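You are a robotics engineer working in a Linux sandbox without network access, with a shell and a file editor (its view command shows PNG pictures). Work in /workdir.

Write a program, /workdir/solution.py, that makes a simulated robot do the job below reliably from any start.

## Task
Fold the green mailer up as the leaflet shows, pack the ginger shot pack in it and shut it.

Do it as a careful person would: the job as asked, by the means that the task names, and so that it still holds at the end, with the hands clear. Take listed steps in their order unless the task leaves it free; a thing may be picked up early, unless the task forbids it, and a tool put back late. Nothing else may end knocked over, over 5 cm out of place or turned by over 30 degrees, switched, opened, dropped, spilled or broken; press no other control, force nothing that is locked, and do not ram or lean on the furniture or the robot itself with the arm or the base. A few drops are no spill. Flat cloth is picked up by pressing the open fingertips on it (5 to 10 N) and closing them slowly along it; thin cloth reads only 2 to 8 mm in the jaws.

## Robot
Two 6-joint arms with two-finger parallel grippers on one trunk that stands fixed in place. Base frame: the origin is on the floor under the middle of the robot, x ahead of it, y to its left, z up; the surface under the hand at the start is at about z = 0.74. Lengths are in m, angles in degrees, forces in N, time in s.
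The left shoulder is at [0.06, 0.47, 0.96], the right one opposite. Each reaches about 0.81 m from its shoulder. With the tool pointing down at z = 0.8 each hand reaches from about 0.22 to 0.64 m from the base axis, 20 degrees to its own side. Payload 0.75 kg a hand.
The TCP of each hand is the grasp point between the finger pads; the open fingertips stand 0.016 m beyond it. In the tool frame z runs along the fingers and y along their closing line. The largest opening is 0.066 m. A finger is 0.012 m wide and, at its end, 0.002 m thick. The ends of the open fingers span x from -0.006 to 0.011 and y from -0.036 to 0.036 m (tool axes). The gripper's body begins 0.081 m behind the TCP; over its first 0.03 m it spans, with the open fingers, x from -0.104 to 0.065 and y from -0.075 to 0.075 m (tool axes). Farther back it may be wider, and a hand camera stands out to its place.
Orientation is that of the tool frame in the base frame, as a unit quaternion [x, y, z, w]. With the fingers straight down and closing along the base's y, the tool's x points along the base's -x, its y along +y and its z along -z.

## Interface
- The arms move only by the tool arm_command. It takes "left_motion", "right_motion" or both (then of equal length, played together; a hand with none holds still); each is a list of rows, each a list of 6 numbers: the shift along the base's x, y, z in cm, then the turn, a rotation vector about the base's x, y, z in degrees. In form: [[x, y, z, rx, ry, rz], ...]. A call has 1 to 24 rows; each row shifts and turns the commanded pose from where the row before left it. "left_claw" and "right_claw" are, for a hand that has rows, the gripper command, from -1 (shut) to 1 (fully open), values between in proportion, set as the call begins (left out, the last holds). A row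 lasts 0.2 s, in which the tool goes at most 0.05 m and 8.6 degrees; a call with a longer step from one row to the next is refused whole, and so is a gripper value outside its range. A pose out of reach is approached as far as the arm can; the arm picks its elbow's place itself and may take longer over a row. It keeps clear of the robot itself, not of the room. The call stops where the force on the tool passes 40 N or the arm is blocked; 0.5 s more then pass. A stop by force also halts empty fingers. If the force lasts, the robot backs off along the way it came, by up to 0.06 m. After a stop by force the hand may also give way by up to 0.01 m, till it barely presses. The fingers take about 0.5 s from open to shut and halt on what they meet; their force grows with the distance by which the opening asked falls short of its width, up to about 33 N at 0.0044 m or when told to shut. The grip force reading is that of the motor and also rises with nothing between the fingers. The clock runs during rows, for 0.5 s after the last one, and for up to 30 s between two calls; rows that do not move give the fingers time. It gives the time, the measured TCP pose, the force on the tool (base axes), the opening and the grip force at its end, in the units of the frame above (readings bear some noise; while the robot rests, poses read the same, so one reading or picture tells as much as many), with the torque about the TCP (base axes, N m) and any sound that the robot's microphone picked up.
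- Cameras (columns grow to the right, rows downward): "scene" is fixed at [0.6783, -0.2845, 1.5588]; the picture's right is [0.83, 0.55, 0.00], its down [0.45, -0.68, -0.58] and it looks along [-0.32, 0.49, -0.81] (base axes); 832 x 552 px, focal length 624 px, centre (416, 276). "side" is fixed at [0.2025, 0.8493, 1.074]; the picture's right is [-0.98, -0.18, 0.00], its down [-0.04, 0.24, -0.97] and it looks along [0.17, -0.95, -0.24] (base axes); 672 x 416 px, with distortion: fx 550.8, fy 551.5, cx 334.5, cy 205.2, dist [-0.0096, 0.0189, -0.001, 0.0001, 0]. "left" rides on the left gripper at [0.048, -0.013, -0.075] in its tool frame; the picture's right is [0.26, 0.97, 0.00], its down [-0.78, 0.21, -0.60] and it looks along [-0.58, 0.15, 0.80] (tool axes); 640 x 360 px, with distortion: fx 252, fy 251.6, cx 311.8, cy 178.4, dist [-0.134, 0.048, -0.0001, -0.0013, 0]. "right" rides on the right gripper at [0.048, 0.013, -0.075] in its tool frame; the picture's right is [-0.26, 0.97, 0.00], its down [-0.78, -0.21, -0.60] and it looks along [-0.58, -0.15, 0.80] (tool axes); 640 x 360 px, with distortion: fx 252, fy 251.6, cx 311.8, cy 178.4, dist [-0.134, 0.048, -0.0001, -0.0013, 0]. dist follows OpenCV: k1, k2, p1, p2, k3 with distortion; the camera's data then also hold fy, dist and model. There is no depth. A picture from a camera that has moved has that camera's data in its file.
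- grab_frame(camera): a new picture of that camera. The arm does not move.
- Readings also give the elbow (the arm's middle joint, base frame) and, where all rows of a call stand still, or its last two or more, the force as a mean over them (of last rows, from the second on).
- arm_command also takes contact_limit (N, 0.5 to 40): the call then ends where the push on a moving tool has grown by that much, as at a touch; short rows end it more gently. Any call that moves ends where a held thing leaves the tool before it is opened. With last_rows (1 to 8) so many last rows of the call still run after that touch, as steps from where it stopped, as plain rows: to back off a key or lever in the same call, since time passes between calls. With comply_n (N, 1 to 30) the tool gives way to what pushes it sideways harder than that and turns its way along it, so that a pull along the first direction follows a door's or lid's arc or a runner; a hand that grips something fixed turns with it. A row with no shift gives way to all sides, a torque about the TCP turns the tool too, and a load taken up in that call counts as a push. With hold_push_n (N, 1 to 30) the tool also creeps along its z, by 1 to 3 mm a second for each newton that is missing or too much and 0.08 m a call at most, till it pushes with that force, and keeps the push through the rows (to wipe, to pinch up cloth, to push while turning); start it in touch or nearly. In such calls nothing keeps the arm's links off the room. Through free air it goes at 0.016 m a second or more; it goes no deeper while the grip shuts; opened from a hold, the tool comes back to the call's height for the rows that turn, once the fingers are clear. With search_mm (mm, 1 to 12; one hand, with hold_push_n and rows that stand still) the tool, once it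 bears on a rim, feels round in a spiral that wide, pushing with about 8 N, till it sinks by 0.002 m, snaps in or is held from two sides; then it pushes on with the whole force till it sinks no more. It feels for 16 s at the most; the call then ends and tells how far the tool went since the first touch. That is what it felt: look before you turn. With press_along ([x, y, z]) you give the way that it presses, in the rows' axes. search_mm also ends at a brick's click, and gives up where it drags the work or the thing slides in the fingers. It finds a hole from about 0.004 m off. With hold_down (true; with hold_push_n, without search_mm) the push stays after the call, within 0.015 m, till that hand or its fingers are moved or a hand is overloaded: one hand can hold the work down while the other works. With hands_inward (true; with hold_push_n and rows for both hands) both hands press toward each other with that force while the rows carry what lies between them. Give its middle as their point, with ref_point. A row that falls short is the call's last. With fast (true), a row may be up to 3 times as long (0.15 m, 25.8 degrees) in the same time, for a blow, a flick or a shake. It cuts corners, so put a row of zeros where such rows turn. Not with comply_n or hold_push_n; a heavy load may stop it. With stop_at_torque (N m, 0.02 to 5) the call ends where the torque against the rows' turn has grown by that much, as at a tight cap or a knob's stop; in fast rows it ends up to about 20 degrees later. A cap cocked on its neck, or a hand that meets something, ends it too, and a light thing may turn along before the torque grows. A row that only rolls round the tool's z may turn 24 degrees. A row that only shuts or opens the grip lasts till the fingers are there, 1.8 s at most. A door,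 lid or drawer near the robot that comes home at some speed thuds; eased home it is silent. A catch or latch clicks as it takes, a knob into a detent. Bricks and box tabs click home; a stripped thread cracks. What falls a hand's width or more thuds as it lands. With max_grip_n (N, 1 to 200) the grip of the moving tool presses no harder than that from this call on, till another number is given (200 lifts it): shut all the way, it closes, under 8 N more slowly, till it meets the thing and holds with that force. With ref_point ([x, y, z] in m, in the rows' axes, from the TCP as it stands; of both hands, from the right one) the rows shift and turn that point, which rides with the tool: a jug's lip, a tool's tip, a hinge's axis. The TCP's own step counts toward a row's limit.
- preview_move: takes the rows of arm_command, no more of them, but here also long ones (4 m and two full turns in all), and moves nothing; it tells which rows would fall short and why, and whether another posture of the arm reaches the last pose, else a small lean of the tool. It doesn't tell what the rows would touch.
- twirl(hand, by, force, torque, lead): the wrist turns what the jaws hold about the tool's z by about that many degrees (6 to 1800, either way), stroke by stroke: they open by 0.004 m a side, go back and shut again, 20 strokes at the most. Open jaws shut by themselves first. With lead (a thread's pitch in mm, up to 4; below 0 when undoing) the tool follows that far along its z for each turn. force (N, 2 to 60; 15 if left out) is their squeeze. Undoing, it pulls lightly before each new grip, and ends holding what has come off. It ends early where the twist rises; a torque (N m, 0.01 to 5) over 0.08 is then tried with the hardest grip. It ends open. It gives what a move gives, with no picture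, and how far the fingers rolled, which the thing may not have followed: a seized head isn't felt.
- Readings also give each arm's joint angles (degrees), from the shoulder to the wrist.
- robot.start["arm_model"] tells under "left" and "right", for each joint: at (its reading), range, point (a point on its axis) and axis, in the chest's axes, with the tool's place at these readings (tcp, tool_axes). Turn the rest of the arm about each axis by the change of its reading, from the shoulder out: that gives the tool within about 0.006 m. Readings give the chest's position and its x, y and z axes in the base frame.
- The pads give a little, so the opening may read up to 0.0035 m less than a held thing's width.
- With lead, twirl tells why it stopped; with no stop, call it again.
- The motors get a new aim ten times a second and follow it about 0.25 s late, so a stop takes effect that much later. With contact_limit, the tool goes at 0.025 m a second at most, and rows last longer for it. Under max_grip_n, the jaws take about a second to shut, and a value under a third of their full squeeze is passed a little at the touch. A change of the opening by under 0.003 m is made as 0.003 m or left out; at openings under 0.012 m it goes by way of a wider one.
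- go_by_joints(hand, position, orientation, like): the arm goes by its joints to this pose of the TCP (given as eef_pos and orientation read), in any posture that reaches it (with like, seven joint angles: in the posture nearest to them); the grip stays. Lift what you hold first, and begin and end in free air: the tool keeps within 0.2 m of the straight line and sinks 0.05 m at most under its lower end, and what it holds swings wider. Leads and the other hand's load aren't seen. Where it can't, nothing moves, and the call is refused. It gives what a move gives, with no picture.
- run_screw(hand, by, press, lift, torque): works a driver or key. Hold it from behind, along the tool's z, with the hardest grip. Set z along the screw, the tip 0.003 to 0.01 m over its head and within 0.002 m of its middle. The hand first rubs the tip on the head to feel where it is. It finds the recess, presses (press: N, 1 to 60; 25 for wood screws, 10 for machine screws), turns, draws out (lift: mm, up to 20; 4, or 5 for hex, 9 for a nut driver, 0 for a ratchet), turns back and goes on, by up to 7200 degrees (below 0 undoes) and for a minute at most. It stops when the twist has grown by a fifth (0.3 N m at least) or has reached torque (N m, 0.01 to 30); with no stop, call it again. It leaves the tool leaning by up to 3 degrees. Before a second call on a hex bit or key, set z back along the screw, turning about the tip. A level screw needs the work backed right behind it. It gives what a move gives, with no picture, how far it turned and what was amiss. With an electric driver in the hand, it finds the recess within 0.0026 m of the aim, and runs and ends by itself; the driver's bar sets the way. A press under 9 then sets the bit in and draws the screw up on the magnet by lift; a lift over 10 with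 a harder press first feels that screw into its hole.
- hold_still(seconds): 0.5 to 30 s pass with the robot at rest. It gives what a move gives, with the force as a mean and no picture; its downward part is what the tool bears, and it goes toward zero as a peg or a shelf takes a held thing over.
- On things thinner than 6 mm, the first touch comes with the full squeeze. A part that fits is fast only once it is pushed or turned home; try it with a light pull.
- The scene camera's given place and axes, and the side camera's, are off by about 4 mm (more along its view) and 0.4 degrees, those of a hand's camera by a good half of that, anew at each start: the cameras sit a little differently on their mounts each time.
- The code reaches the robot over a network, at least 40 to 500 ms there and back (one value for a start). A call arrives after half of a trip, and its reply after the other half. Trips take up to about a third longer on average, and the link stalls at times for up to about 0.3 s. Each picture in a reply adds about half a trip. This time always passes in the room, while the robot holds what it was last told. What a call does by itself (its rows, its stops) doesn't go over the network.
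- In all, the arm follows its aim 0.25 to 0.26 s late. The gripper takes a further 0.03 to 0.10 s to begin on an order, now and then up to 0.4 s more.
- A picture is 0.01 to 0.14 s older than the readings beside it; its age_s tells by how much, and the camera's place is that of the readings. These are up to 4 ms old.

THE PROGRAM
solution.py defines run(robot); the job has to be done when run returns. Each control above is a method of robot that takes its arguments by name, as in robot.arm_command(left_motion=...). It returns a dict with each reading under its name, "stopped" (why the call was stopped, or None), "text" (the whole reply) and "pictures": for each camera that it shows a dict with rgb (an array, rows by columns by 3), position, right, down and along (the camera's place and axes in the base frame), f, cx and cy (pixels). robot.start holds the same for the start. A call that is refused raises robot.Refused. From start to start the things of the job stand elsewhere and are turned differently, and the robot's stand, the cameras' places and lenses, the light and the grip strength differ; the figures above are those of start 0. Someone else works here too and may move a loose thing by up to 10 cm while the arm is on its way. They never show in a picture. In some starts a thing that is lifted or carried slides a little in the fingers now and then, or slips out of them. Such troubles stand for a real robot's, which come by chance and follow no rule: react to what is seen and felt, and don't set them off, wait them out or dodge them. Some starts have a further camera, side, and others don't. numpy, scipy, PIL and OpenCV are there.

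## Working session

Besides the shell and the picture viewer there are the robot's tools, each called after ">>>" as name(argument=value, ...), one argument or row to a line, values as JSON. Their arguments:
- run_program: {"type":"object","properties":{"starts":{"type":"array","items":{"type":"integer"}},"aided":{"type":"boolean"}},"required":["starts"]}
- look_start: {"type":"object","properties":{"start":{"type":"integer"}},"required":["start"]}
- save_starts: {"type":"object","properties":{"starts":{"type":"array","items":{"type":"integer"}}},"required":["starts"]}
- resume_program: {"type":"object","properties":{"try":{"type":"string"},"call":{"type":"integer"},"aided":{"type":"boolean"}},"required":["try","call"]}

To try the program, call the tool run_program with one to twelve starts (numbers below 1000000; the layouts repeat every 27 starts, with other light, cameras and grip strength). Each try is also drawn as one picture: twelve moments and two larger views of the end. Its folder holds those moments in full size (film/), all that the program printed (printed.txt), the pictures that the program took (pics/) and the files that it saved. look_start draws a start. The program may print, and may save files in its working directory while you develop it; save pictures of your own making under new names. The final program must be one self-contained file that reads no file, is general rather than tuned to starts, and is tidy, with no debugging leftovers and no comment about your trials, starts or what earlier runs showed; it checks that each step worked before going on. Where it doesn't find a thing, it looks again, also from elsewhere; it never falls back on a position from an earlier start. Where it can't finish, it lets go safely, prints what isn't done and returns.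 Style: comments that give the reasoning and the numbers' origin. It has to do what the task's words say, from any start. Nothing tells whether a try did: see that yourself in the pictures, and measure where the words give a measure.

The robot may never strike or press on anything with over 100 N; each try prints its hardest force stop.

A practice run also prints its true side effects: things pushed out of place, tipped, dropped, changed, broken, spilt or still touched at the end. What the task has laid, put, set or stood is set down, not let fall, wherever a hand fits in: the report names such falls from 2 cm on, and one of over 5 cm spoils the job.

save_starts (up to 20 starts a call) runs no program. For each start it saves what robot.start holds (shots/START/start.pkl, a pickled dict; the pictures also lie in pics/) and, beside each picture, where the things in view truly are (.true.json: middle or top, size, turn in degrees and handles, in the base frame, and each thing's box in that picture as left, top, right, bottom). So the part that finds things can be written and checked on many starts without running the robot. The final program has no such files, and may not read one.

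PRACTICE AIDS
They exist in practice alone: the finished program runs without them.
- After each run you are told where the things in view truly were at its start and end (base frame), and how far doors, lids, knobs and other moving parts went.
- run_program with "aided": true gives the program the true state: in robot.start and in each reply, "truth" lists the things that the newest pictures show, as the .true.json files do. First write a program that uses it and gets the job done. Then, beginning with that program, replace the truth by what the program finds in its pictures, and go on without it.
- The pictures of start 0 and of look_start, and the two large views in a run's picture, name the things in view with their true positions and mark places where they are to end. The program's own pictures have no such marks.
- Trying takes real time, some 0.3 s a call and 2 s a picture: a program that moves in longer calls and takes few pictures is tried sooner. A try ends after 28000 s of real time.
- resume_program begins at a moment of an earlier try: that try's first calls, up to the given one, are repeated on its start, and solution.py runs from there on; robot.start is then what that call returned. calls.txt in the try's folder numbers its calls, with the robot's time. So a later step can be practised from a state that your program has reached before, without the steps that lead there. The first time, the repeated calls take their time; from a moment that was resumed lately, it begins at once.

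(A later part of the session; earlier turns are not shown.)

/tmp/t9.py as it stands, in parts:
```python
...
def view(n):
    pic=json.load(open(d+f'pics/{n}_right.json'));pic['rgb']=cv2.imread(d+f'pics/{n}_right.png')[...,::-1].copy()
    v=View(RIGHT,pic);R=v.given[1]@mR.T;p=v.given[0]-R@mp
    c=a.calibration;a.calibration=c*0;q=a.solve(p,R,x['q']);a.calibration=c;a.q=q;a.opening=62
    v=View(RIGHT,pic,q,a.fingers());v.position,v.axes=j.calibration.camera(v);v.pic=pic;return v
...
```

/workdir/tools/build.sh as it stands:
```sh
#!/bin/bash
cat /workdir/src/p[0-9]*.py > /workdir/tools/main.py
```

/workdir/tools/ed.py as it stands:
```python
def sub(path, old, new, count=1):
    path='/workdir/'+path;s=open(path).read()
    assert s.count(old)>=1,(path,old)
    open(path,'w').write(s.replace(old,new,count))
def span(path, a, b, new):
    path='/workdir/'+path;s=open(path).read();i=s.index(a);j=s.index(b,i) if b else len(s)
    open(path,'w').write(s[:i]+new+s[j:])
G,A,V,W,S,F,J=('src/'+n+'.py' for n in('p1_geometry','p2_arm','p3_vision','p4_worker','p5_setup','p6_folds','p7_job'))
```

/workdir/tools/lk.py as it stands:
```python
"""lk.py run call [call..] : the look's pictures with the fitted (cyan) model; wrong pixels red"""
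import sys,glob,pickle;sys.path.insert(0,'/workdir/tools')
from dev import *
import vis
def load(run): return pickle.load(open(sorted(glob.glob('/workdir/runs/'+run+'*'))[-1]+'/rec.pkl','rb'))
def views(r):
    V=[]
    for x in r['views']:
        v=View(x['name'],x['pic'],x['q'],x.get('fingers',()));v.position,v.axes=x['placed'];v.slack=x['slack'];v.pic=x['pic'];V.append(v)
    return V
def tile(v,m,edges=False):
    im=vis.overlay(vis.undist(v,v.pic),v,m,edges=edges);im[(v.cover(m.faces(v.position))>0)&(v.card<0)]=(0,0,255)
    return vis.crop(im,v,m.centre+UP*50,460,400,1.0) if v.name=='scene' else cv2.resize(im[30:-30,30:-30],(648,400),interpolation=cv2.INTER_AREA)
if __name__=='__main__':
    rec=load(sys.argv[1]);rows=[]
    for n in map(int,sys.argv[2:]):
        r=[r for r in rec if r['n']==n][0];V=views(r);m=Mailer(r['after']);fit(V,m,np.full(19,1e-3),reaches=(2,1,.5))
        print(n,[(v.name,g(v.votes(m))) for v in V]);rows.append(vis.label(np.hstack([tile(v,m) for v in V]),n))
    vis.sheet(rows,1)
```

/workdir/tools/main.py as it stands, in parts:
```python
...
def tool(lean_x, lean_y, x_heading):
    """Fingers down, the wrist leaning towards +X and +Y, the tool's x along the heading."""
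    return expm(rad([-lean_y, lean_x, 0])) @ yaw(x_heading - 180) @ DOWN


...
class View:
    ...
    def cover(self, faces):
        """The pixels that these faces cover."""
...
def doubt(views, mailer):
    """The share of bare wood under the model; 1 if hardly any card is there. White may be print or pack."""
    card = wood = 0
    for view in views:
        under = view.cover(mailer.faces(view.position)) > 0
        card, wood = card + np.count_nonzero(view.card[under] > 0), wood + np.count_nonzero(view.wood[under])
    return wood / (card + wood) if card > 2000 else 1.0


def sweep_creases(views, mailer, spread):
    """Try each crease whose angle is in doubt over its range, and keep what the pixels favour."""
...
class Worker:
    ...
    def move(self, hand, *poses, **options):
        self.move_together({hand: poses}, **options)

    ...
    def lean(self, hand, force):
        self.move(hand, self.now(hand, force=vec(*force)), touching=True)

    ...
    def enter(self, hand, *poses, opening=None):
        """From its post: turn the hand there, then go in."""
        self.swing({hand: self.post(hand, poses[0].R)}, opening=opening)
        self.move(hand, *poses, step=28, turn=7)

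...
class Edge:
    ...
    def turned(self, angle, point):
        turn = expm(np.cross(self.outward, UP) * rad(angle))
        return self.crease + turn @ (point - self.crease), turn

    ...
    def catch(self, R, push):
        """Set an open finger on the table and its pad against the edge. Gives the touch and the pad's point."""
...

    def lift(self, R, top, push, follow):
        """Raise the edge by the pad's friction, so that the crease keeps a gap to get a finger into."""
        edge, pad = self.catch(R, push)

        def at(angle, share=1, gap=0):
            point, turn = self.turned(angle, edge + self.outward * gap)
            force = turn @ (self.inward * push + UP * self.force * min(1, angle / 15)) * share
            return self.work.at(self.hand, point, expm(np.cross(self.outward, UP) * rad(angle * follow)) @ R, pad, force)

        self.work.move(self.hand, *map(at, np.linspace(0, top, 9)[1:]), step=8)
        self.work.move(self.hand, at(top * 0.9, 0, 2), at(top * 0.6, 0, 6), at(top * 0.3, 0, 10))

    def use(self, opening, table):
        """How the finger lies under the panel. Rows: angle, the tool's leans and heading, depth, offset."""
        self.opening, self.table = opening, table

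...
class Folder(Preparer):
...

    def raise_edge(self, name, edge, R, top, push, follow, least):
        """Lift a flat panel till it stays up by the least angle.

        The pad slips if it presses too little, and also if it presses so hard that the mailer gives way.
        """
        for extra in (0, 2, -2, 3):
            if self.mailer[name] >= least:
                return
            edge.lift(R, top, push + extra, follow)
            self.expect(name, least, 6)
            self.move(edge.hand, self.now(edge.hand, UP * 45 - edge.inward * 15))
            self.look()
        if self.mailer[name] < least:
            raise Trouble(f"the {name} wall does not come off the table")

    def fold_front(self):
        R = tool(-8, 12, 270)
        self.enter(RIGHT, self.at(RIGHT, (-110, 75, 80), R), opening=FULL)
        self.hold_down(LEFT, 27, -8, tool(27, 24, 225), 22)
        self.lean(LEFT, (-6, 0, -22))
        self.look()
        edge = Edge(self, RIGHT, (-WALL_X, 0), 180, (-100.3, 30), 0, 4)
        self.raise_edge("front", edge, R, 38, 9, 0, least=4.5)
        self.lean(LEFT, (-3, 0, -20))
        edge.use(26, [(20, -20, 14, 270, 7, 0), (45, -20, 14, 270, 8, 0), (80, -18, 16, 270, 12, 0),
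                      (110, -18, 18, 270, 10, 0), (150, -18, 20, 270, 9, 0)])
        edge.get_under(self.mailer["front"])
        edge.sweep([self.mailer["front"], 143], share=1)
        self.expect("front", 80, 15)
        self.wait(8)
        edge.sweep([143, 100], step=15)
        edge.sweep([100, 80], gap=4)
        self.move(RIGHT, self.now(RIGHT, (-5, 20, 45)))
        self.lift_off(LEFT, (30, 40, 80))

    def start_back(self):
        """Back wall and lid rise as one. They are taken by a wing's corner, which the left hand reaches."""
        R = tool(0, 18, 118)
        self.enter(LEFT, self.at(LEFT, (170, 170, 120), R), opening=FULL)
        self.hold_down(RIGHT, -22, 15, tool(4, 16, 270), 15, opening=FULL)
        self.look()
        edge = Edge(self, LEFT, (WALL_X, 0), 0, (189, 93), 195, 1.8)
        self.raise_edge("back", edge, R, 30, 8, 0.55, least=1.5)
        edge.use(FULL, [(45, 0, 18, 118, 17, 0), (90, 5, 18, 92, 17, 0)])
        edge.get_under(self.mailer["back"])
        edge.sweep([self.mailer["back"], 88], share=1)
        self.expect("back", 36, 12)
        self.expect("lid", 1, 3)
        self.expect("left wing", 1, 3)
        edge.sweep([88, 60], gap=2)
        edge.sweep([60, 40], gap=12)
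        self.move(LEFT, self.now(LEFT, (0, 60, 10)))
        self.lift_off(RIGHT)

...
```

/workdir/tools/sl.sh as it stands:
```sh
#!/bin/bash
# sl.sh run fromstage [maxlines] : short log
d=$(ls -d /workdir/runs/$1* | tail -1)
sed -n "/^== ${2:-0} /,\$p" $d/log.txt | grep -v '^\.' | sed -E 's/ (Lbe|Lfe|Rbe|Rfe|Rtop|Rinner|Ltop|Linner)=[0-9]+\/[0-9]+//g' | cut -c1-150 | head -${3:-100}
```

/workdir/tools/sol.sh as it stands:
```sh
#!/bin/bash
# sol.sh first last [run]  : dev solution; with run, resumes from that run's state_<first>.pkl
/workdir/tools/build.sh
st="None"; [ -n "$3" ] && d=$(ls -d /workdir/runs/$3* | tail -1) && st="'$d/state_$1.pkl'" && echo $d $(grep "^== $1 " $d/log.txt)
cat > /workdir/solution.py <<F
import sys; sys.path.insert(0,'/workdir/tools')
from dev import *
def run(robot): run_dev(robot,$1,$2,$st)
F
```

```bash
cd /workdir; d=$(ls -d runs/* | tail -1); echo $d; grep -v '^L' $d/log.txt | cut -c1-260
```

```text
runs/069_start22
slow y12     9 pad(-100.3,30.8,2.2) F(-14.2,-1.7,5.6) 16:12.7(-99.3,13.0) F(-8.5,1.4,-5.0) set 0.0 -0.4,0.5,0.2
slow y2      9 pad(-100.3,29.5,0.8) F(-17.0,-2.3,7.1) 16:12.7(-99.5,11.6) F(-12.8,-1.3,-4.0) set 0.1 -0.6,0.2,0.2
slow y2 -14  9 pad(-100.7,30.5,1.1) F(-13.1,-0.9,6.3) 16:12.6(-99.6,11.7) F(-11.0,0.2,-4.6) set 0.1 -0.9,-0.0,0.2
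mid y2       9 pad(-100.8,31.0,1.2) F(-15.9,-2.9,5.5) 16:12.9(-100.0,11.6) F(-9.3,-0.0,-5.6) set 0.1 -1.1,-0.2,0.3
fast y2      9 pad(-101.1,31.0,1.0) F(-11.4,-1.3,4.4) 16:0.1(-89.7,25.8) F(0.1,0.7,-0.8) set 0.1 -1.3,-0.3,0.3
slow y12     7 pad(-101.1,30.3,1.9) F(-13.6,-0.7,7.4) 16:1.1(-86.8,27.1) F(-0.1,0.4,-2.5) set 1.1 -1.6,-0.3,0.2
slow y2      7 pad(-101.3,30.4,1.4) F(-16.8,-2.6,7.1) 16:-0.0(-88.0,26.6) F(2.7,1.1,-2.2) set -0.0 -1.9,-0.7,0.3
slow y2 -14  7 pad(-101.7,30.7,1.2) F(-16.4,-3.1,7.0) 16:1.1(-88.2,27.9) F(3.2,1.9,-2.4) set 1.1 -2.1,-0.7,0.1
mid y2       7 pad(-101.8,30.7,1.2) F(-16.1,-2.4,7.9) 16:12.4(-101.2,10.5) F(-9.3,-0.4,-5.4) set 0.0 -2.2,-0.7,0.2
fast y2      7 pad(-101.8,30.4,1.1) F(-19.6,-4.6,7.1) 16:12.6(-101.1,11.6) F(-10.1,-0.6,-4.6) set 0.0 -2.3,-0.8,0.3
slow y12     5.5 pad(-102.1,30.6,2.1) F(-14.7,-1.0,9.9) 16:0.3(-89.7,24.8) F(0.1,0.7,-2.7) set 0.3 -2.6,-0.9,0.3
slow y2      5.5 pad(-102.3,29.1,1.1) F(-13.8,-1.4,5.3) 16:1.1(-88.9,28.0) F(6.0,2.7,-2.5) set 1.1 -2.7,-0.9,0.3
slow y2 -14  5.5 pad(-102.4,29.6,1.2) F(-17.8,-2.8,7.7) 16:13.7(-101.7,11.9) F(-7.4,0.6,-6.0) set -0.0 -3.0,-1.2,0.3
mid y2       5.5 pad(-102.5,30.5,1.1) F(-14.8,-1.4,10.2) 16:1.1(-90.9,24.3) F(-1.1,-0.3,-2.0) set 1.1 -3.1,-1.2,0.3
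fast y2      5.5 pad(-102.5,30.9,1.0) F(-16.4,-2.0,7.9) 16:13.3(-102.2,11.4) F(-8.3,-0.5,-6.3) set 0.0 -3.1,-1.3,0.3
slow y12     4 pad(-102.7,30.4,2.0) F(-20.1,-3.9,8.9) 16:1.0(-91.2,25.2) F(0.5,0.4,-2.1) set 1.0 -3.2,-1.2,0.3
slow y2      4 pad(-102.8,30.5,1.0) F(-15.2,-1.8,9.6) 16:12.8(-102.3,11.1) F(-7.4,-1.0,-6.2) set -0.0 -3.3,-1.3,0.3
slow y2 -14  4 pad(-102.9,29.4,1.1) F(-20.3,-3.8,9.4) 16:1.3(-92.2,25.7) F(-0.8,-0.5,-2.8) set 1.3 -3.4,-1.3,0.4
mid y2       4 pad(-103.0,28.4,0.9) F(-15.8,-2.3,8.7) 16:0.9(-93.7,23.6) F(-1.3,0.3,-2.9) set 0.9 -3.5,-1.2,0.4
fast y2      4 pad(-103.0,29.6,1.0) F(-18.8,-3.1,8.4) 16:0.6(-93.6,23.8) F(-0.7,-0.1,-3.1) set 0.6 -3.5,-1.2,0.4
== end call 283 clock 478 real 397
```

```bash
cd /workdir; for r in 067_start13 067_start19 067_start3 067_start5; do echo $r; sed -n '/^== 2 /,/^== 3 /p' runs/$r/log.txt | grep -E "catch:1228|lift:|^L|start_back|get_under:1267" | cut -c1-150 | head -30; done; tools/sl.sh 067_start25 2 60
```

```text
067_start13
L 272 hold_down:1292 344,76,32 err -0.1,-0.8,0.1 doubt 0.002
L 278 start_back:1340 344,76,32 err -0.1,-1.1,0.2 doubt 0.002
. 283 catch:1228 l(161,75,7) e(-1,0,1) w66/1 | -0,-1,0
  284 lift:1240 l(141,75,65) e(-2,1,-2) w66/1 | -2,-1,1 back=18 lid=15 Lwing=8
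  285 lift:1241 l(169,74,28) e(-1,-0,1) w66/0 | -2,-1,1 back=2 lid=-1 Lwing=0
L 289 raise_edge:1311 344,75,32 err -0.9,-0.7,0.4 doubt 0.001 back=2/2
. 292 get_under:1267 l(161,74,9) e(-1,-0,2) w66/1 | -1,-1,0
  293 start_back:1345 l(25,88,125) e(-1,1,-0) w66/1 | -3,-1,1 back=79 lid=10 Lwing=4
  294 start_back:1349 l(94,80,109) e(1,1,-0) w66/0 | -3,-1,1 back=53 lid=4
  295 start_back:1350 l(140,76,84) e(-0,2,-1) w66/0 | -3,-1,1 back=34 lid=1 Lwing=1
. 296 start_back:1351 l(140,135,94) e(-0,0,-0) w66/0 | -3,-1,1
L 302 stand_by:1814 341,72,33 err 0.1,-0.1,0.0 doubt 0.004 back=35/34
067_start19
L 157 hold_down:1292 378,85,34 err -0.4,0.0,0.1 doubt 0.002
L 163 start_back:1340 378,85,34 err -0.2,-0.4,0.1 doubt 0.003
. 168 catch:1228 l(160,75,6) e(-2,0,-0) w66/0 | -1,-1,0
  169 lift:1240 l(139,75,62) e(-4,0,-4) w66/0 | -5,-2,1 back=18 lid=14 Lwing=7
  170 lift:1241 l(168,73,28) e(-1,-1,1) w66/0 | -5,-2,1 back=2 lid=-0 Lwing=0
L 174 raise_edge:1311 376,81,34 err -0.5,0.2,0.2 doubt 0.003 back=2/2
. 177 get_under:1267 l(160,78,6) e(-2,3,-1) w66/0 | -0,0,0
  178 start_back:1345 l(23,89,122) e(-2,1,-4) w66/0 | -2,-0,1 back=80 lid=11 Lwing=4
  179 start_back:1349 l(93,81,108) e(0,3,-1) w66/0 | -2,-0,1 back=53 lid=5
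  180 start_back:1350 l(140,76,83) e(0,1,-2) w66/0 | -2,-0,1 back=36 lid=2 Lwing=2
  181 start_back:1351 l(137,138,90) e(-3,3,-5) w66/0 | -2,-0,1
L 187 stand_by:1814 374,79,35 err 0.1,-0.3,0.0 doubt 0.006 back=36/35
067_start3
L 159 hold_down:1292 352,81,31 err -0.6,-0.3,0.1 doubt 0.002
L 165 start_back:1340 352,82,31 err -0.4,-0.5,0.1 doubt 0.002
. 170 catch:1228 l(161,76,6) e(-1,1,0) w66/0 | -1,-1,0
  171 lift:1240 l(141,75,64) e(-2,1,-3) w66/0 | -4,-2,1 back=18 lid=14 Lwing=8
  172 lift:1241 l(168,74,27) e(-1,-0,-0) w66/0 | -4,-2,1 back=2 lid=-1 Lwing=0
L 176 raise_edge:1311 351,80,32 err -0.6,-0.4,0.2 doubt 0.002 back=2/2
. 179 get_under:1267 l(162,76,7) e(0,1,-0) w66/0 | -1,-0,0
  180 start_back:1345 l(24,88,123) e(-2,1,-2) w66/0 | -2,-0,1 back=81 lid=10 Lwing=4
  181 start_back:1349 l(93,80,106) e(0,1,-3) w66/0 | -2,-0,1 back=54 lid=4
  182 start_back:1350 l(139,76,83) e(-1,2,-2) w66/0 | -2,-0,1 back=37 lid=1 Lwing=2
. 183 start_back:1351 l(140,136,94) e(-0,1,-1) w66/0 | -2,-0,1
L 189 stand_by:1814 349,77,33 err -0.4,0.1,-0.0 doubt 0.004 back=37/36
067_start5
L 141 hold_down:1292 368,88,34 err 0.0,-0.4,0.2 doubt 0.002
L 147 start_back:1340 368,88,34 err -0.3,-0.4,0.1 doubt 0.002
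. 152 catch:1228 l(162,75,7) e(0,1,0) w66/1 | -0,-1,0
  153 lift:1240 l(142,75,64) e(-1,1,-3) w66/1 | -2,-1,0 back=18 lid=15 Lwing=7
  154 lift:1241 l(170,74,27) e(-0,-0,-0) w66/0 | -2,-1,0 back=2 lid=-1 Lwing=0
L 158 raise_edge:1311 368,87,34 err -0.7,-0.2,0.3 doubt 0.002 back=2/2
. 161 get_under:1267 l(162,74,8) e(0,-0,1) w66/0 | -1,-0,0
  162 start_back:1345 l(24,87,126) e(-1,-0,1) w66/0 | -3,-0,1 back=79 lid=10 Lwing=3
  163 start_back:1349 l(93,80,109) e(0,1,-0) w66/0 | -3,-0,2 back=53 lid=4
  164 start_back:1350 l(139,74,85) e(-1,-0,-0) w66/0 | -3,-0,1 back=35 lid=1
. 165 start_back:1351 l(139,135,94) e(-1,0,-1) w66/0 | -3,-0,1
L 171 stand_by:1814 363,83,36 err 0.4,-0.0,0.0 doubt 0.003 back=35/34
== 2 call 150 clock 298 real 286
PACK 564,-193,-104 err 0.7,1.5,1.1
L 157 hold_down:1292 350,79,35 err -0.1,-0.5,0.1 doubt 0.007 Lfe=0/-5 Rfe=-0/-5
L 163 start_back:1340 350,80,35 err -0.1,-0.7,0.1 doubt 0.008 Lfe=0/-5 Rfe=-0/-5
  169 lift:1240 l(143,76,64) e(-1,2,-3) w66/0 | -1,-1,0 back=17 lid=16 Lwing=8
  170 lift:1241 l(170,75,27) e(-1,0,-0) w66/0 | -1,-1,0 back=1 lid=1 Lwing=0
L 174 raise_edge:1311 350,79,35 err -0.7,-0.8,0.2 doubt 0.005 back=2/1 Lfe=0/-5 Rfe=-0/-5
  178 start_back:1345 l(24,89,125) e(-1,1,-0) w66/0 | -1,-1,1 back=51 lid=54 Lwing=7
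  179 start_back:1349 l(92,80,109) e(-1,1,-0) w66/0 | -1,-1,1 back=33 lid=37 Lwing=4
  180 start_back:1350 l(137,75,84) e(-3,0,-0) w66/0 | -1,-1,1 back=20 lid=24 Lwing=1
  182 lift_off:1298 r(-57,20,87) e(0,-1,1) w66/0 | -4,-1,1
L 187 stand_by:1814 348,77,36 err -0.6,-0.3,-0.1 doubt 0.009 back=23/20 lid=20/24 Lfe=0/-5 Rfe=-0/-5
PACK 565,-193,76 err 1.3,2.3,1.1
  188 enter:860 l(111,172,134) e(-0,-0,-1) w66/0 | -1,-0,-0
L 194 hold_down:1292 347,77,35 err -0.6,-0.6,0.1 doubt 0.004 Lfe=-0/-5 Rfe=-0/-5
L 200 start_back:1340 348,77,36 err -1.0,-0.6,-0.0 doubt 0.005 Lfe=-0/-5 Rfe=-0/-5
  202 get_under:1266 l(164,73,43) e(-1,-2,0) w66/0 | -1,-1,-0 back=17
  204 start_back:1345 l(26,87,126) e(0,-1,1) w66/0 | -1,-1,-0 back=59 lid=44 Lwing=4
  205 start_back:1349 l(93,77,109) e(0,-1,0) w66/0 | -1,-1,-0 back=36 lid=34
  206 start_back:1350 l(139,73,86) e(-1,-1,1) w66/0 | -1,-1,-0 back=25 lid=24 Lwing=1
  208 lift_off:1298 r(-59,22,88) e(-1,1,1) w66/0 | -3,-2,-0
L 213 stand_by:1814 347,74,36 err -0.5,-0.3,-0.1 doubt 0.009 back=28/25 lid=20/24 Lfe=-0/-5 Rfe=-0/-5
== 3 call 213 clock 413 real 413
PACK 565,-192,-105 err 1.0,2.3,0.4
  214 enter:860 r(-128,161,135) e(-1,0,-0) w0/25 | -0,-0,-0
L 218 hold_down:1292 347,74,36 err 0.0,0.3,-0.2 doubt 0.008 Lfe=-0/-5 Rfe=-1/-5
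L 224 fold_back:1357 347,74,36 err -0.4,-0.2,-0.0 doubt 0.008 Lfe=-0/-5 Rfe=-1/-5
  232 fold_back:1365 l(14,4,27) e(-8,-3,6) w0/25 | 4,0,-2 front=55 back=54 lid=138 tuck=-9 Lwing=-4 Rwing=-4
  234 fold_back:1368 l(25,2,36) e(-5,-5,7) w0/26 | 7,-0,-2 front=68 back=44 tuck=-1 Lwing=-6
  235 fold_back:1369 l(91,189,110) e(1,-1,-1) w0/26 | 7,-0,-2 Lwing=-1 Rwing=-1
  237 leave:864 l(111,171,136) e(-1,-1,1) w0/25 r(-127,159,135) e(1,-1,0) w0/26 | 14,-1,-2
L 241 stand_by:1814 351,77,33 err 3.9,-0.2,0.1 doubt 0.040 back=64/44 lid=50/85 tuck=23/-1 Lbe=-20/0 Lwing=-12/-1 Rbe=-3/0 Rwing=25/-1
PACK 566,-193,-102 err 2.0,1.4,3.0
  242 enter:860 r(-118,166,140) e(2,-1,5) w0/25 | 4,-0,0 lid=85
L 246 hold_down:1292 351,77,33 err 3.4,0.0,-0.4 doubt 0.035 back=65/44 lid=48/85 tuck=24/-1 Lbe=-20/0 Linner=-2/-0 Lwing=-12/-1 Rbe=-18/0 Rtop=1/-0 Rw
  247 hold_down:1293 r(-13,163,22) e(1,2,-0) w0/25 | -0,0,-0
L 252 fold_back:1357 351,77,33 err 0.1,-0.0,-0.1 doubt 0.041 back=66/44 lid=46/85 tuck=26/-1 Lbe=-21/0 Linner=-2/-0 Lwing=-12/-1 Rbe=-18/0 Rtop=5/-0 R
  255 enter:861 l(149,152,220) e(1,1,1) w0/26 | 0,-0,-0 back=32
  260 fold_back:1365 l(10,-1,44) e(-13,-8,23) w0/26 | 4,-1,-1 back=-0 lid=115 tuck=-11
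TROUBLE 260 Trouble('the left hand has not got to where it was sent')
  262 back_off:1802 l(138,40,157) e(0,-1,1) w0/26 | 5,-1,-2 back=16 lid=84 tuck=-0
  265 back_off:1804 l(144,41,203) e(1,-0,6) w10/0 | 5,-1,-2
L 277 stand_by:1814 355,78,31 err 0.0,-0.1,-0.2 doubt 0.019 back=27/16 lid=68/84 tuck=29/-0 Lbe=-15/1 Linner=-2/-0 Rbe=-18/0 Rtop=3/-0 Rinner=-2/0 Rwi
PACK 592,-188,-56 err 28.5,7.3,48.7
  278 enter:860 r(-115,169,135) e(0,-0,0) w0/25 | 0,-0,-0
L 282 hold_down:1292 355,79,31 err -0.4,0.0,-0.1 doubt 0.015 back=22/16 lid=72/84 tuck=28/-0 Lbe=-9/1 Linner=-5/-0 Lwing=-5/-1 Rbe=-13/0 Rtop=1/-0 Rwi
L 288 fold_back:1357 355,78,31 err -0.1,0.2,-0.1 doubt 0.020 back=20/16 lid=74/84 tuck=27/-0 Lbe=-3/1 Linner=-4/-0 Lwing=-6/-1 Rbe=-13/0 Rtop=3/-0 Rin
  296 fold_back:1365 l(26,0,42) e(3,-7,21) w0/25 | -0,0,-0 back=-0 lid=92 tuck=4
TROUBLE 296 Trouble('the left hand has not got to where it was sent')
  299 back_off:1802 l(242,42,49) e(1,2,1) w0/25 | -4,-0,1 lid=83 tuck=2
  302 back_off:1802 l(265,150,97) e(1,1,1) w0/25 | 0,0,-0 back=11
L 314 stand_by:1814 355,79,31 err -0.1,-0.2,-0.1 doubt 0.008 back=14/11 lid=76/83 tuck=19/2 Linner=-2/-0 Rbe=-13/0 Rtop=2/-0 Rinner=-0/0 Rwing=25/-1
PACK 564,-193,76 err 0.6,1.4,0.8
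L 319 hold_down:1292 355,79,31 err -0.3,-0.2,-0.1 doubt 0.011 lid=77/83 tuck=18/2 Linner=-3/-0 Rbe=-3/0 Rtop=0/-0 Rwing=25/-1
L 325 fold_back:1357 355,80,31 err 0.2,-0.3,-0.1 doubt 0.017 lid=78/83 tuck=18/2 Linner=-2/-0 Rbe=-3/0 Rtop=4/-0 Rinner=-2/0 Rwing=25/-1
  333 fold_back:1365 l(21,2,32) e(-2,-5,11) w0/26 | 1,0,-0 back=-0 lid=89
  335 fold_back:1368 l(30,4,36) e(-0,-4,7) w0/26 | 1,-0,-0 lid=83
L 342 stand_by:1814 355,79,31 err 1.5,-0.2,-0.1 doubt 0.013 back=9/-0 lid=75/83 tuck=15/0 Linner=-2/-0 Lwing=-5/-1 Rwing=25/-1
Traceback (most recent call last):
  File "/workdir/tools/dev.py", line 112, in run_dev
```

```bash
cd /workdir; for d in runs/0[4-6]*; do a=$(grep -E "start_back:[0-9]+ l\(2[0-9]" $d/log.txt | head -1 | sed -E 's/.*\| [-0-9,]+//'); b=$(sed -n '/^== 2 /,/^== 3 /p' $d/log.txt | grep -E "lift:[0-9]+ l\(1[34]" | head -1| sed -E 's/.*\| [-0-9,]+//');  c=$(grep -E "fold_back:[0-9]+ l" $d/log.txt | head -1| sed -E 's/.*l\(/l(/'); [ -n "$a" ] && echo "$(basename $d) lift:$b sweep:$a fold: $c"; done
```

```text
053_start26 lift: sweep: back=80 lid=10 Lwing=3 fold: l(27,6,30) e(4,-2,9) w0/20 | -0,-0,-0 back=138 Lbe=-3 Rbe=-3
060_start2 lift: sweep: back=79 lid=14 Lwing=4 fold: l(22,5,30) e(-1,-2,9) w0/19 | 0,-0,-0 back=142 Lbe=-9 Rbe=-9
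060_start7 lift: sweep: back=82 lid=10 Lwing=4 fold: l(21,4,31) e(-1,-4,10) w0/22 | -0,-0,0 back=141 Lbe=-8 Rbe=-8
064_start0 lift: back=18 lid=15 Lwing=8 sweep: back=79 lid=10 Lwing=3 fold: l(21,6,30) e(-1,-1,9) w0/24 | -0,0,0 back=141 Lbe=-8 Rbe=-8
064_start11 lift: back=19 lid=15 Lwing=7 sweep: back=80 lid=10 Lwing=4 fold: l(21,5,30) e(-1,-2,9) w0/24 | -1,0,0 back=141 Lbe=-8 Rbe=-8
064_start2 lift: back=20 lid=14 Lwing=8 sweep: back=81 lid=10 Lwing=3 fold: l(22,7,30) e(-1,-1,9) w0/19 | -0,0,0 back=142 Lbe=-9 Rbe=-9
064_start22 lift: back=18 lid=14 Lwing=7 sweep: back=80 lid=10 Lwing=4 fold: l(24,5,29) e(1,-2,8) w0/26 | -1,0,-0 back=140 Lbe=-6 Rbe=-6
064_start7 lift: back=18 lid=14 Lwing=8 sweep: back=81 lid=10 Lwing=4 fold: l(21,4,30) e(-2,-3,9) w0/24 | -1,-0,0 back=142 Lbe=-8 Lwing=1 Rbe=-8
067_start13 lift: back=18 lid=15 Lwing=8 sweep: back=79 lid=10 Lwing=4 fold: l(24,5,30) e(1,-2,9) w0/24 | -0,-0,0 back=140 Lbe=-8 Rbe=-8
067_start19 lift: back=18 lid=14 Lwing=7 sweep: back=80 lid=11 Lwing=4 fold: l(21,3,30) e(-2,-4,9) w0/16 | -0,-0,0 back=141 Lbe=-8 Rbe=-8
067_start25 lift: back=17 lid=16 Lwing=8 sweep: back=51 lid=54 Lwing=7 fold: l(14,4,27) e(-8,-3,6) w0/25 | 4,0,-2 front=55 back=54 lid=138 tuck=-9 Lwing=-4 Rwing=-4
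067_start3 lift: back=18 lid=14 Lwing=8 sweep: back=81 lid=10 Lwing=4 fold: l(21,5,30) e(-2,-2,10) w0/15 | -1,1,0 back=141 Lbe=-8 Rbe=-8
067_start5 lift: back=18 lid=15 Lwing=7 sweep: back=79 lid=10 Lwing=3 fold: l(21,6,31) e(-2,-2,10) w0/26 | -0,0,0 back=142 Lbe=-8 Rbe=-8
```

```bash
cd /workdir; sed -n '/^== 2 /,/^== 3 /p' runs/067_start25/log.txt | sed -n 10,32p | cut -c1-150; ls runs/067_start25/film; sed -n '/^== 3 /,/^== 4 /p' runs/067_start5/log.txt | cut -c1-150
```

```text
. 160 hold_down:1295 r(-57,12,7) e(-0,1,0) w66/0 | 1,-0,-0
L 163 start_back:1340 350,80,35 err -0.1,-0.7,0.1 doubt 0.008 Lfe=0/-5 Rfe=-0/-5
. 164 catch:1224 l(181,80,52) e(-2,-0,1) w66/0 | -0,-1,0
. 165 catch:1225 l(182,78,21) e(1,-1,0) w66/0 | -0,-1,0
. 166 catch:1226 l(176,77,12) e(1,-1,1) w66/0 | -0,-1,0
. 167 catch:1227 l(172,78,6) e(1,1,-1) w66/0 | -0,-1,0
. 168 catch:1228 l(162,76,6) e(-0,1,-1) w66/0 | -0,-1,0
  169 lift:1240 l(143,76,64) e(-1,2,-3) w66/0 | -1,-1,0 back=17 lid=16 Lwing=8
  170 lift:1241 l(170,75,27) e(-1,0,-0) w66/0 | -1,-1,0 back=1 lid=1 Lwing=0
. 171 raise_edge:1310 l(185,78,73) e(-0,-0,1) w66/0 | -1,-1,0
L 174 raise_edge:1311 350,79,35 err -0.7,-0.8,0.2 doubt 0.005 back=2/1 Lfe=0/-5 Rfe=-0/-5
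. 175 get_under:1265 l(176,74,38) e(2,-1,0) w66/0 | -1,-1,0
. 176 get_under:1266 l(175,74,7) e(1,-0,0) w66/0 | -1,-1,0
. 177 get_under:1267 l(162,75,9) e(-0,1,1) w66/0 | -1,-1,0
  178 start_back:1345 l(24,89,125) e(-1,1,-0) w66/0 | -1,-1,1 back=51 lid=54 Lwing=7
  179 start_back:1349 l(92,80,109) e(-1,1,-0) w66/0 | -1,-1,1 back=33 lid=37 Lwing=4
  180 start_back:1350 l(137,75,84) e(-3,0,-0) w66/0 | -1,-1,1 back=20 lid=24 Lwing=1
. 181 start_back:1351 l(137,134,94) e(-3,-0,-0) w66/0 | -1,-1,1
  182 lift_off:1298 r(-57,20,87) e(0,-1,1) w66/0 | -4,-1,1
. 183 leave:864 l(110,174,134) e(1,0,-1) w66/0 r(-124,162,134) e(1,-1,-1) w66/0 | -4,-1,1
. 184 leave:865 l(109,175,135) e(-0,1,-0) w66/0 r(-125,163,136) e(0,1,1) w66/0 | -4,-1,1
L 187 stand_by:1814 348,77,36 err -0.6,-0.3,-0.1 doubt 0.009 back=23/20 lid=20/24 Lfe=0/-5 Rfe=-0/-5
PACK 565,-193,76 err 1.3,2.3,1.1
00_0s.png
01_52s.png
02_104s.png
03_146s.png
04_225s.png
05_312s.png
06_414s.png
07_476s.png
08_523s.png
09_569s.png
10_640s.png
11_700s.png
== 3 call 171 clock 317 real 326
PACK 604,-208,61 err -0.3,0.5,-0.9
  172 enter:860 r(-128,160,136) e(0,-0,1) w0/23 | 0,-0,0
. 173 enter:861 r(-16,161,80) e(-2,-0,-2) w0/23 | 0,0,0
L 176 hold_down:1292 364,84,36 err -0.1,-0.0,-0.0 doubt 0.001
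. 177 hold_down:1293 r(-11,162,24) e(3,1,1) w0/24 | -0,-0,-0
. 178 hold_down:1294 r(-14,162,9) e(-1,1,-0) w0/23 | -0,-0,-0
. 179 hold_down:1295 r(-15,161,6) e(-1,0,1) w0/23 | 0,0,0
L 182 fold_back:1357 364,84,36 err -0.0,-0.2,0.1 doubt 0.001
. 183 enter:860 l(112,172,135) e(0,-0,-0) w0/26 | -0,-0,0
. 184 enter:861 l(239,151,145) e(-0,1,-1) w0/26 | 0,-0,0
. 185 get_under:1265 l(229,40,128) e(1,-0,-0) w0/26 | 0,-0,0
. 186 get_under:1266 l(228,39,98) e(-0,-1,-0) w0/25 | 0,-0,0
. 187 get_under:1267 l(217,40,92) e(-1,-0,1) w0/25 | 0,-0,-0
  190 fold_back:1365 l(21,6,31) e(-2,-2,10) w0/26 | -0,0,0 back=142 Lbe=-8 Rbe=-8
  192 fold_back:1368 l(30,7,31) e(0,-1,2) w0/26 | -0,-0,0 back=134 Lbe=-6 Rbe=-6
  193 fold_back:1369 l(90,191,109) e(-0,1,-1) w0/26 | -0,-0,0 back=85
  194 lift_off:1298 r(-16,171,84) e(-2,-1,-1) w0/23 | -3,-0,-1
. 195 leave:864 l(112,173,136) e(-0,1,1) w0/25 r(-127,161,135) e(1,1,-0) w0/23 | -3,-0,-0
. 196 leave:865 l(112,171,135) e(-0,-1,-0) w66/0 r(-129,160,135) e(-1,0,0) w66/0 | -3,-0,-0
L 199 stand_by:1814 362,82,35 err 0.3,0.0,0.0 doubt 0.008 back=85/85
== 4 call 199 clock 378 real 403
```

```bash
cd /workdir; sed -n '/^== 9 /,/^== 10 /p' runs/067_start3/log.txt | grep -E "^L|TROUBLE|hold_tuck" | cut -c1-190 | head -30; grep -h "^L.*hold_tuck:1677" runs/06[47]_start*/log.txt | cut -c1-150
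```

```text
L 545 hold_tuck:1670 356,2,1 err 0.1,-1.3,0.1 doubt 0.018 Louter=93/89 Ltop=90/86 Linner=89/93 Rtop=90/93 Rinner=89/86
. 546 hold_tuck:1671 r(58,105,175) e(3,2,0) w33/0 | 0,-1,0
. 547 hold_tuck:1672 r(55,-6,139) e(0,1,-3) w33/0 | 0,-1,0
  548 hold_tuck:1673 r(56,-9,139) e(1,-1,-3) w2/20 | 3,0,1 pack(5,-0,21,-0,t0)
. 549 hold_tuck:1676 r(56,-9,139) e(1,-1,-3) w2/20 | 3,1,1
L 552 hold_tuck:1677 356,2,1 err 3.2,0.6,0.8 doubt 0.200 Louter=93/89 Ltop=90/86 Linner=89/93 Rtop=90/93 Rinner=89/86
TROUBLE 552 Trouble('the mailer is not seen as it should be')
L 565 stand_by:1814 359,4,1 err -0.3,-1.3,0.2 doubt 0.016 Louter=94/89 Ltop=90/86 Linner=89/93 Lwing=3/1 Rtop=90/93 Rinner=89/86
L 570 hold_tuck:1670 359,4,1 err 0.1,-1.3,0.2 doubt 0.018 Louter=94/89 Ltop=90/86 Linner=89/93 Rtop=90/93 Rinner=89/86
. 571 hold_tuck:1671 r(57,102,176) e(2,-0,1) w33/0 | 0,-1,0
. 572 hold_tuck:1672 r(56,-9,138) e(1,-1,-4) w33/0 | 0,-1,0
  573 hold_tuck:1673 r(56,-9,139) e(1,-1,-3) w2/20 | 4,-1,0 pack(5,1,21,-1,t1)
. 574 hold_tuck:1676 r(55,-8,138) e(-0,-0,-4) w2/20 | 4,-2,-0
L 577 hold_tuck:1677 359,4,1 err 3.6,-1.7,-0.2 doubt 0.117 Louter=94/89 Ltop=90/86 Linner=89/93 Rtop=90/93 Rinner=89/86
TROUBLE 577 Trouble('the mailer is not seen as it should be')
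L 590 stand_by:1814 362,4,1 err -0.2,-1.5,-0.0 doubt 0.017 Louter=94/89 Ltop=90/86 Linner=89/93 Lwing=2/1 Rtop=90/93 Rinner=89/86
L 595 hold_tuck:1670 363,4,1 err -0.3,-1.5,-0.1 doubt 0.020 Louter=94/89 Ltop=90/86 Linner=89/93 Rtop=90/93 Rinner=89/86
. 596 hold_tuck:1671 r(56,99,174) e(1,-3,-1) w33/0 | -0,-2,-0
. 597 hold_tuck:1672 r(55,-6,142) e(0,2,-0) w33/0 | -0,-2,-0
  598 hold_tuck:1673 r(55,-9,142) e(0,-1,-0) w2/20 | 3,-0,1 pack(5,0,21,-1,t0)
. 599 hold_tuck:1676 r(55,-9,142) e(-0,-1,-0) w2/20 | 3,-0,1
L 602 hold_tuck:1677 365,6,2 err 0.1,-1.4,-0.2 doubt 0.012 Louter=93/89 Ltop=90/86 Linner=89/93 Rtop=90/93 Rinner=89/86
L 619 stand_by:1814 366,7,2 err -0.4,-1.4,-0.1 doubt 0.017 Louter=93/89 Ltop=90/86 Linner=89/93 Rtop=90/93 Rinner=89/86
L 665 hold_tuck:1677 350,2,1 err 0.0,-0.7,0.2 doubt 0.014
L 694 hold_tuck:1677 352,3,0 err -0.1,-2.1,0.2 doubt 0.013
L 538 hold_tuck:1677 350,7,1 err -0.6,-0.9,0.0 doubt 0.011
L 567 hold_tuck:1677 351,7,1 err -0.1,-0.8,0.1 doubt 0.013
L 552 hold_tuck:1677 356,2,1 err 3.2,0.6,0.8 doubt 0.200 Louter=93/89 Ltop=90/86 Linner=89/93 Rtop=90/93 Rinner=89/86
L 577 hold_tuck:1677 359,4,1 err 3.6,-1.7,-0.2 doubt 0.117 Louter=94/89 Ltop=90/86 Linner=89/93 Rtop=90/93 Rinner=89/86
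L 602 hold_tuck:1677 365,6,2 err 0.1,-1.4,-0.2 doubt 0.012 Louter=93/89 Ltop=90/86 Linner=89/93 Rtop=90/93 Rinner=89/86
L 631 hold_tuck:1677 366,5,2 err -0.4,-0.2,0.3 doubt 0.011 Ltop=89/86 Linner=89/93 Rtop=90/93 Rinner=89/86
L 525 hold_tuck:1677 353,7,2 err 0.1,-0.4,-0.0 doubt 0.026 Ltop=90/94 Linner=89/85
L 554 hold_tuck:1677 353,8,2 err 0.3,-1.7,0.0 doubt 0.011 Ltop=90/94 Linner=89/85 Lwing=99/102
```

```bash
cd /workdir; python3 tools/lk.py 067_start3 552 602
```

```text
552 [('left', '11857,870'), ('right', '29202,4481'), ('scene', '9494,134')]
602 [('left', '12243,711'), ('right', '27356,1520'), ('scene', '9721,245')]
```

View /workdir/view/a.png

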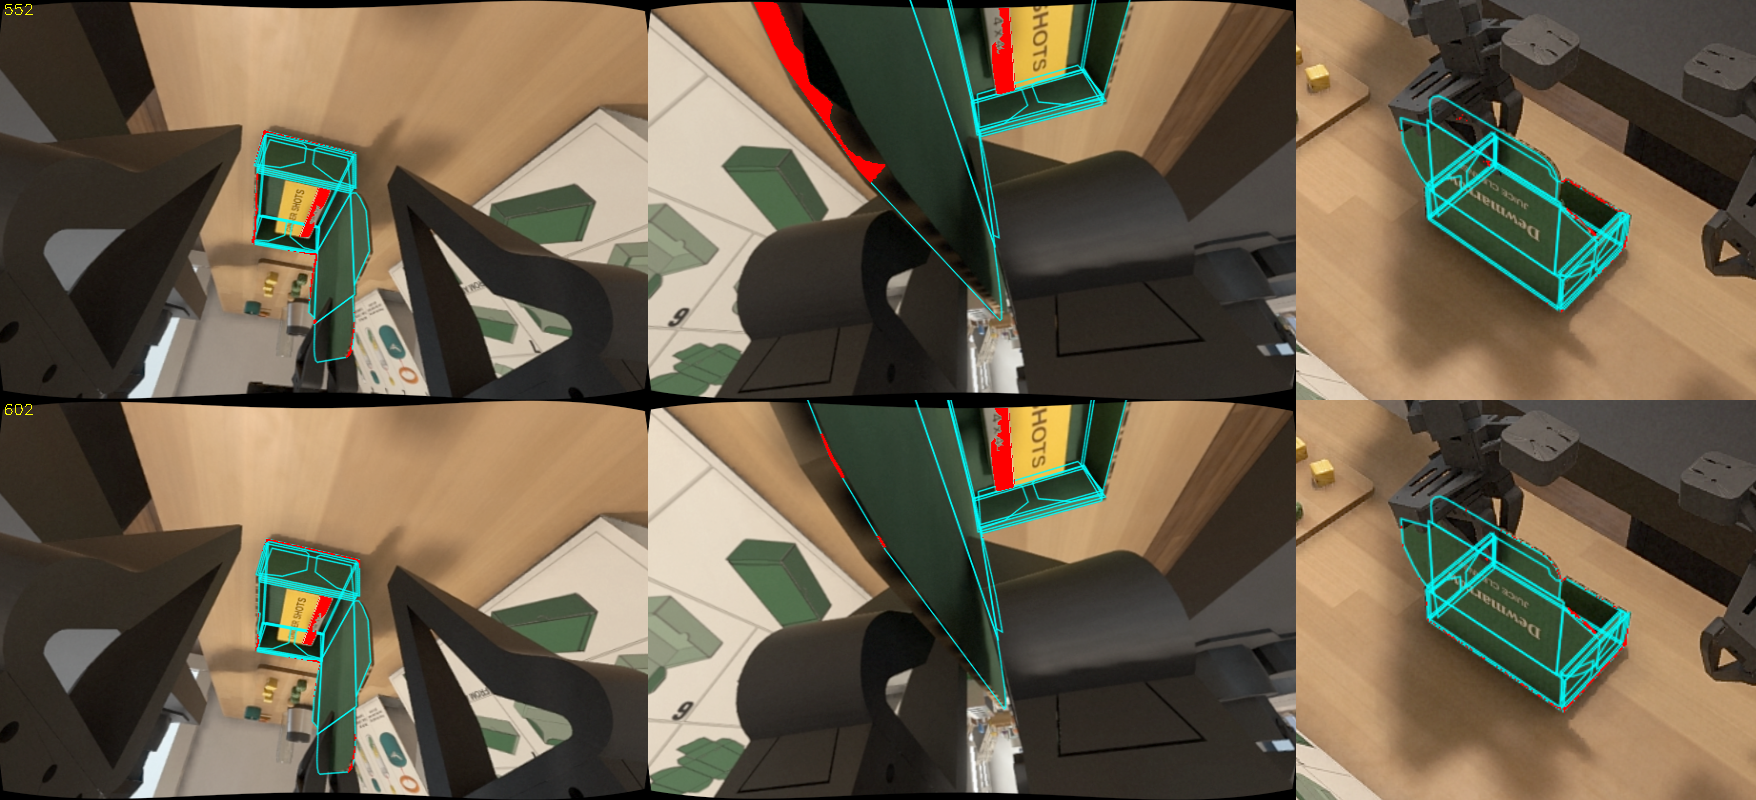

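```bash
cd /workdir; cat > /tmp/e.py <<'EOF'
import sys;sys.path.insert(0,'/workdir/tools')
from ed import *
sub(V,'''    for view in views:
        under = view.cover(mailer.faces(view.position)) > 0
        card, wood = card + np.count_nonzero(view.card[under] > 0), wood + np.count_nonzero(view.wood[under])
''','''    for view in views:
        faces = mailer.faces(view.position)
        # From very near, the card's brown cut edge fills much of the picture and would pass for wood.
        if norm(np.vstack(faces) - view.position, axis=1).min() > 55:
            under = view.cover(faces) > 0
            card, wood = card + np.count_nonzero(view.card[under] > 0), wood + np.count_nonzero(view.wood[under])
''')
span(F,'    def lift(self','    def use(self','''    def lift(self, R, top, push, last_push):
        """Raise the edge by the pad's friction, so that the crease keeps a gap to get a finger into."""
        edge, pad = self.catch(R, push)

        def at(angle, share=1, gap=0):
            point, turn = self.turned(angle, edge + self.outward * gap)
            force = self.inward * np.interp(angle, (0, 20), (push, last_push)) + UP * self.force * min(1, angle / 15)
            return self.work.at(self.hand, point, R, pad, turn @ force * share)

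        # It starts slowly, since the pad slips off an edge that is jerked.
        self.work.move(self.hand, *map(at, top * np.linspace(0, 1, 23)[1:] ** 1.5))
        self.work.move(self.hand, at(top * 0.9, 0, 2), at(top * 0.6, 0, 6), at(top * 0.3, 0, 10))

''')
sub(F,'''    def raise_edge(self, name, edge, R, top, push, follow, least):''','''    def raise_edge(self, name, edge, R, top, push, last_push, least):''')
sub(F,'''        for extra in (0, 2, -2, 3):''','''        for extra in (0, 1.5, 3, -1.5):''')
sub(F,'edge.lift(R, top, push + extra, follow)','edge.lift(R, top, push + extra, last_push + extra)')
sub(F,'''        R = tool(-8, 12, 270)
        self.enter(RIGHT, self.at(RIGHT, (-110, 75, 80), R), opening=FULL)''','''        R = tool(-8, 3, 270)
        self.enter(RIGHT, self.at(RIGHT, (-110, 75, 80), R), opening=FULL)''')
sub(F,'self.raise_edge("front", edge, R, 38, 9, 0, least=4.5)','self.raise_edge("front", edge, R, 38, 9.5, 10, least=4.5)')
sub(F,'self.lean(LEFT, (-6, 0, -22))','self.lean(LEFT, (-7, 0, -22))')
sub(F,'''        self.raise_edge("back", edge, R, 30, 8, 0.55, least=1.5)
        edge.use(FULL, [(45, 0, 18, 118, 17, 0), (90, 5, 18, 92, 17, 0)])''','''        # A hard push along the lid would buckle it, and so would a finger that went deep before the edge can slide on it.
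        self.raise_edge("back", edge, R, 44, 8, 5.5, least=4)
        edge.use(FULL, [(40, 0, 18, 118, 9, 0), (65, 2, 18, 106, 15, 0), (90, 5, 18, 92, 17, 0)])''')
EOF
python3 /tmp/e.py; tools/sol.sh 2 3 067_start25
```

```text
/workdir/runs/067_start25 == 2 call 150 clock 298 real 286
```

>>> resume_program(
  try="067_start25",
  call=150,
  aided=true,
)

```text
start 25: the program ran to its end; ended at 450 s after 79 calls; force stops 0; side effects: none; picture: runs/070_start25/film.png
truly, at the start (base frame, m): green mailer middle [0.284, 0.126, 0.741], turned -80.0 degrees; ginger shot pack middle [0.513, -0.018, 0.758], turned 21.0 degrees; green mailer inside top [0.288, 0.127, 0.743], turned -80.0 degrees; green mailer left back ear middle [0.339, 0.246, 0.741], turned to 0.0 degrees (shut 90.0, open 0.0); green mailer left lid wing middle [0.418, 0.246, 0.741], turned to 0.0 degrees (shut 90.0, open 0.0); green mailer left wall top middle [0.259, 0.264, 0.741], turned to 0.0 degrees (shut 90.0, open 0.0); green mailer left outer wall middle [0.264, 0.237, 0.741], turned to -0.0 degrees (shut 90.0, open 0.0); green mailer left inner wall middle [0.254, 0.29, 0.741], turned to 0.0 degrees (shut 90.0, open 0.0); green mailer right inner wall middle [0.314, -0.038, 0.741], turned to 0.0 degrees (shut 90.0, open 0.0); green mailer right wall top middle [0.309, -0.011, 0.741], turned to 0.0 degrees (shut 90.0, open 0.0); green mailer back wall middle [0.36, 0.14, 0.741], turned to -0.0 degrees (shut 90.0, open 0.0); green mailer right outer wall middle [0.304, 0.016, 0.741], turned to 0.0 degrees (shut 90.0, open 0.0); green mailer right back ear middle [0.378, 0.034, 0.741], turned to 0.0 degrees (shut 90.0, open 0.0); green mailer lid middle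 [0.433, 0.154, 0.741], turned to -0.0 degrees (shut 90.0, open 0.0); green mailer left front ear middle [0.191, 0.219, 0.741], turned to -0.0 degrees (shut 90.0, open 0.0); green mailer right front ear middle [0.23, 0.007, 0.741], turned to -0.0 degrees (shut 90.0, open 0.0)
truly, at the end (base frame, m): green mailer middle [0.346, 0.073, 0.742], turned -55.0 degrees; ginger shot pack middle [0.563, -0.196, 0.758], turned 75.0 degrees; green mailer inside top [0.349, 0.075, 0.743], turned -55.0 degrees; green mailer left lid wing middle [0.339, 0.182, 0.842], turned to 1.3 degrees (shut 90.0, open 0.0); green mailer left back ear middle [0.333, 0.194, 0.764], turned to -12.5 degrees (shut 90.0, open 0.0); green mailer right front ear middle [0.361, -0.048, 0.764], turned to -5.3 degrees (shut 90.0, open 0.0); pineapple cube middle [0.36, -0.225, 0.764], turned -111.0 degrees; kale wad middle [0.431, -0.2, 0.764], turned -85.0 degrees; green mailer tuck flap middle [0.395, 0.107, 0.912], turned to 1.0 degrees (shut 90.0, open 0.0); green mailer left inner wall middle [0.251, 0.209, 0.742], turned to -0.0 degrees (shut 90.0, open 0.0); green mailer left wall top middle [0.266, 0.187, 0.742], turned to 0.2 degrees (shut 90.0, open 0.0); green mailer lid middle [0.393, 0.105, 0.84], turned to 1.1 degrees (shut 90.0, open 0.0); green mailer right inner wall middle [0.441, -0.064, 0.741], turned to 0.0 degrees (shut 90.0, open 0.0); green mailer right wall top middle [0.426, -0.042, 0.742], turned to -0.0 degrees (shut 90.0, open 0.0); green mailer left outer wall middle [0.282, 0.165, 0.742], turned to 0.0 degrees (shut 90.0, open 0.0); pineapple cube middle [0.355, -0.285, 0.764], turned -97.0 degrees
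truly, parts that move: green mailer left back ear turns from 90 (shut) to 0 (open) degrees: 0 at the start, -27.8 to 0 on the way, -12.5 at the end; green mailer left lid wing turns from 90 (shut) to 0 (open) degrees: 0 at the start, 0 to 8.2 on the way, 1.3 at the end; green mailer left wall top turns from 90 (shut) to 0 (open) degrees: 0 at the start, 0 to 0.2 on the way, 0.2 at the end; green mailer left outer wall turns from 90 (shut) to 0 (open) degrees: -0 at the start, -0 to -0 on the way, 0 at the end; green mailer left inner wall turns from 90 (shut) to 0 (open) degrees: 0 at the start, 0 to 0 on the way, -0 at the end; green mailer right inner wall turns from 90 (shut) to 0 (open) degrees: 0 at the start, 0 to 0.2 on the way, 0 at the end; green mailer right wall top turns from 90 (shut) to 0 (open) degrees: 0 at the start, -0.2 to 0 on the way, -0 at the end; green mailer back wall turns from 90 (shut) to 0 (open) degrees: -0 at the start, -0 to 148.1 on the way, 129.8 at the end
```

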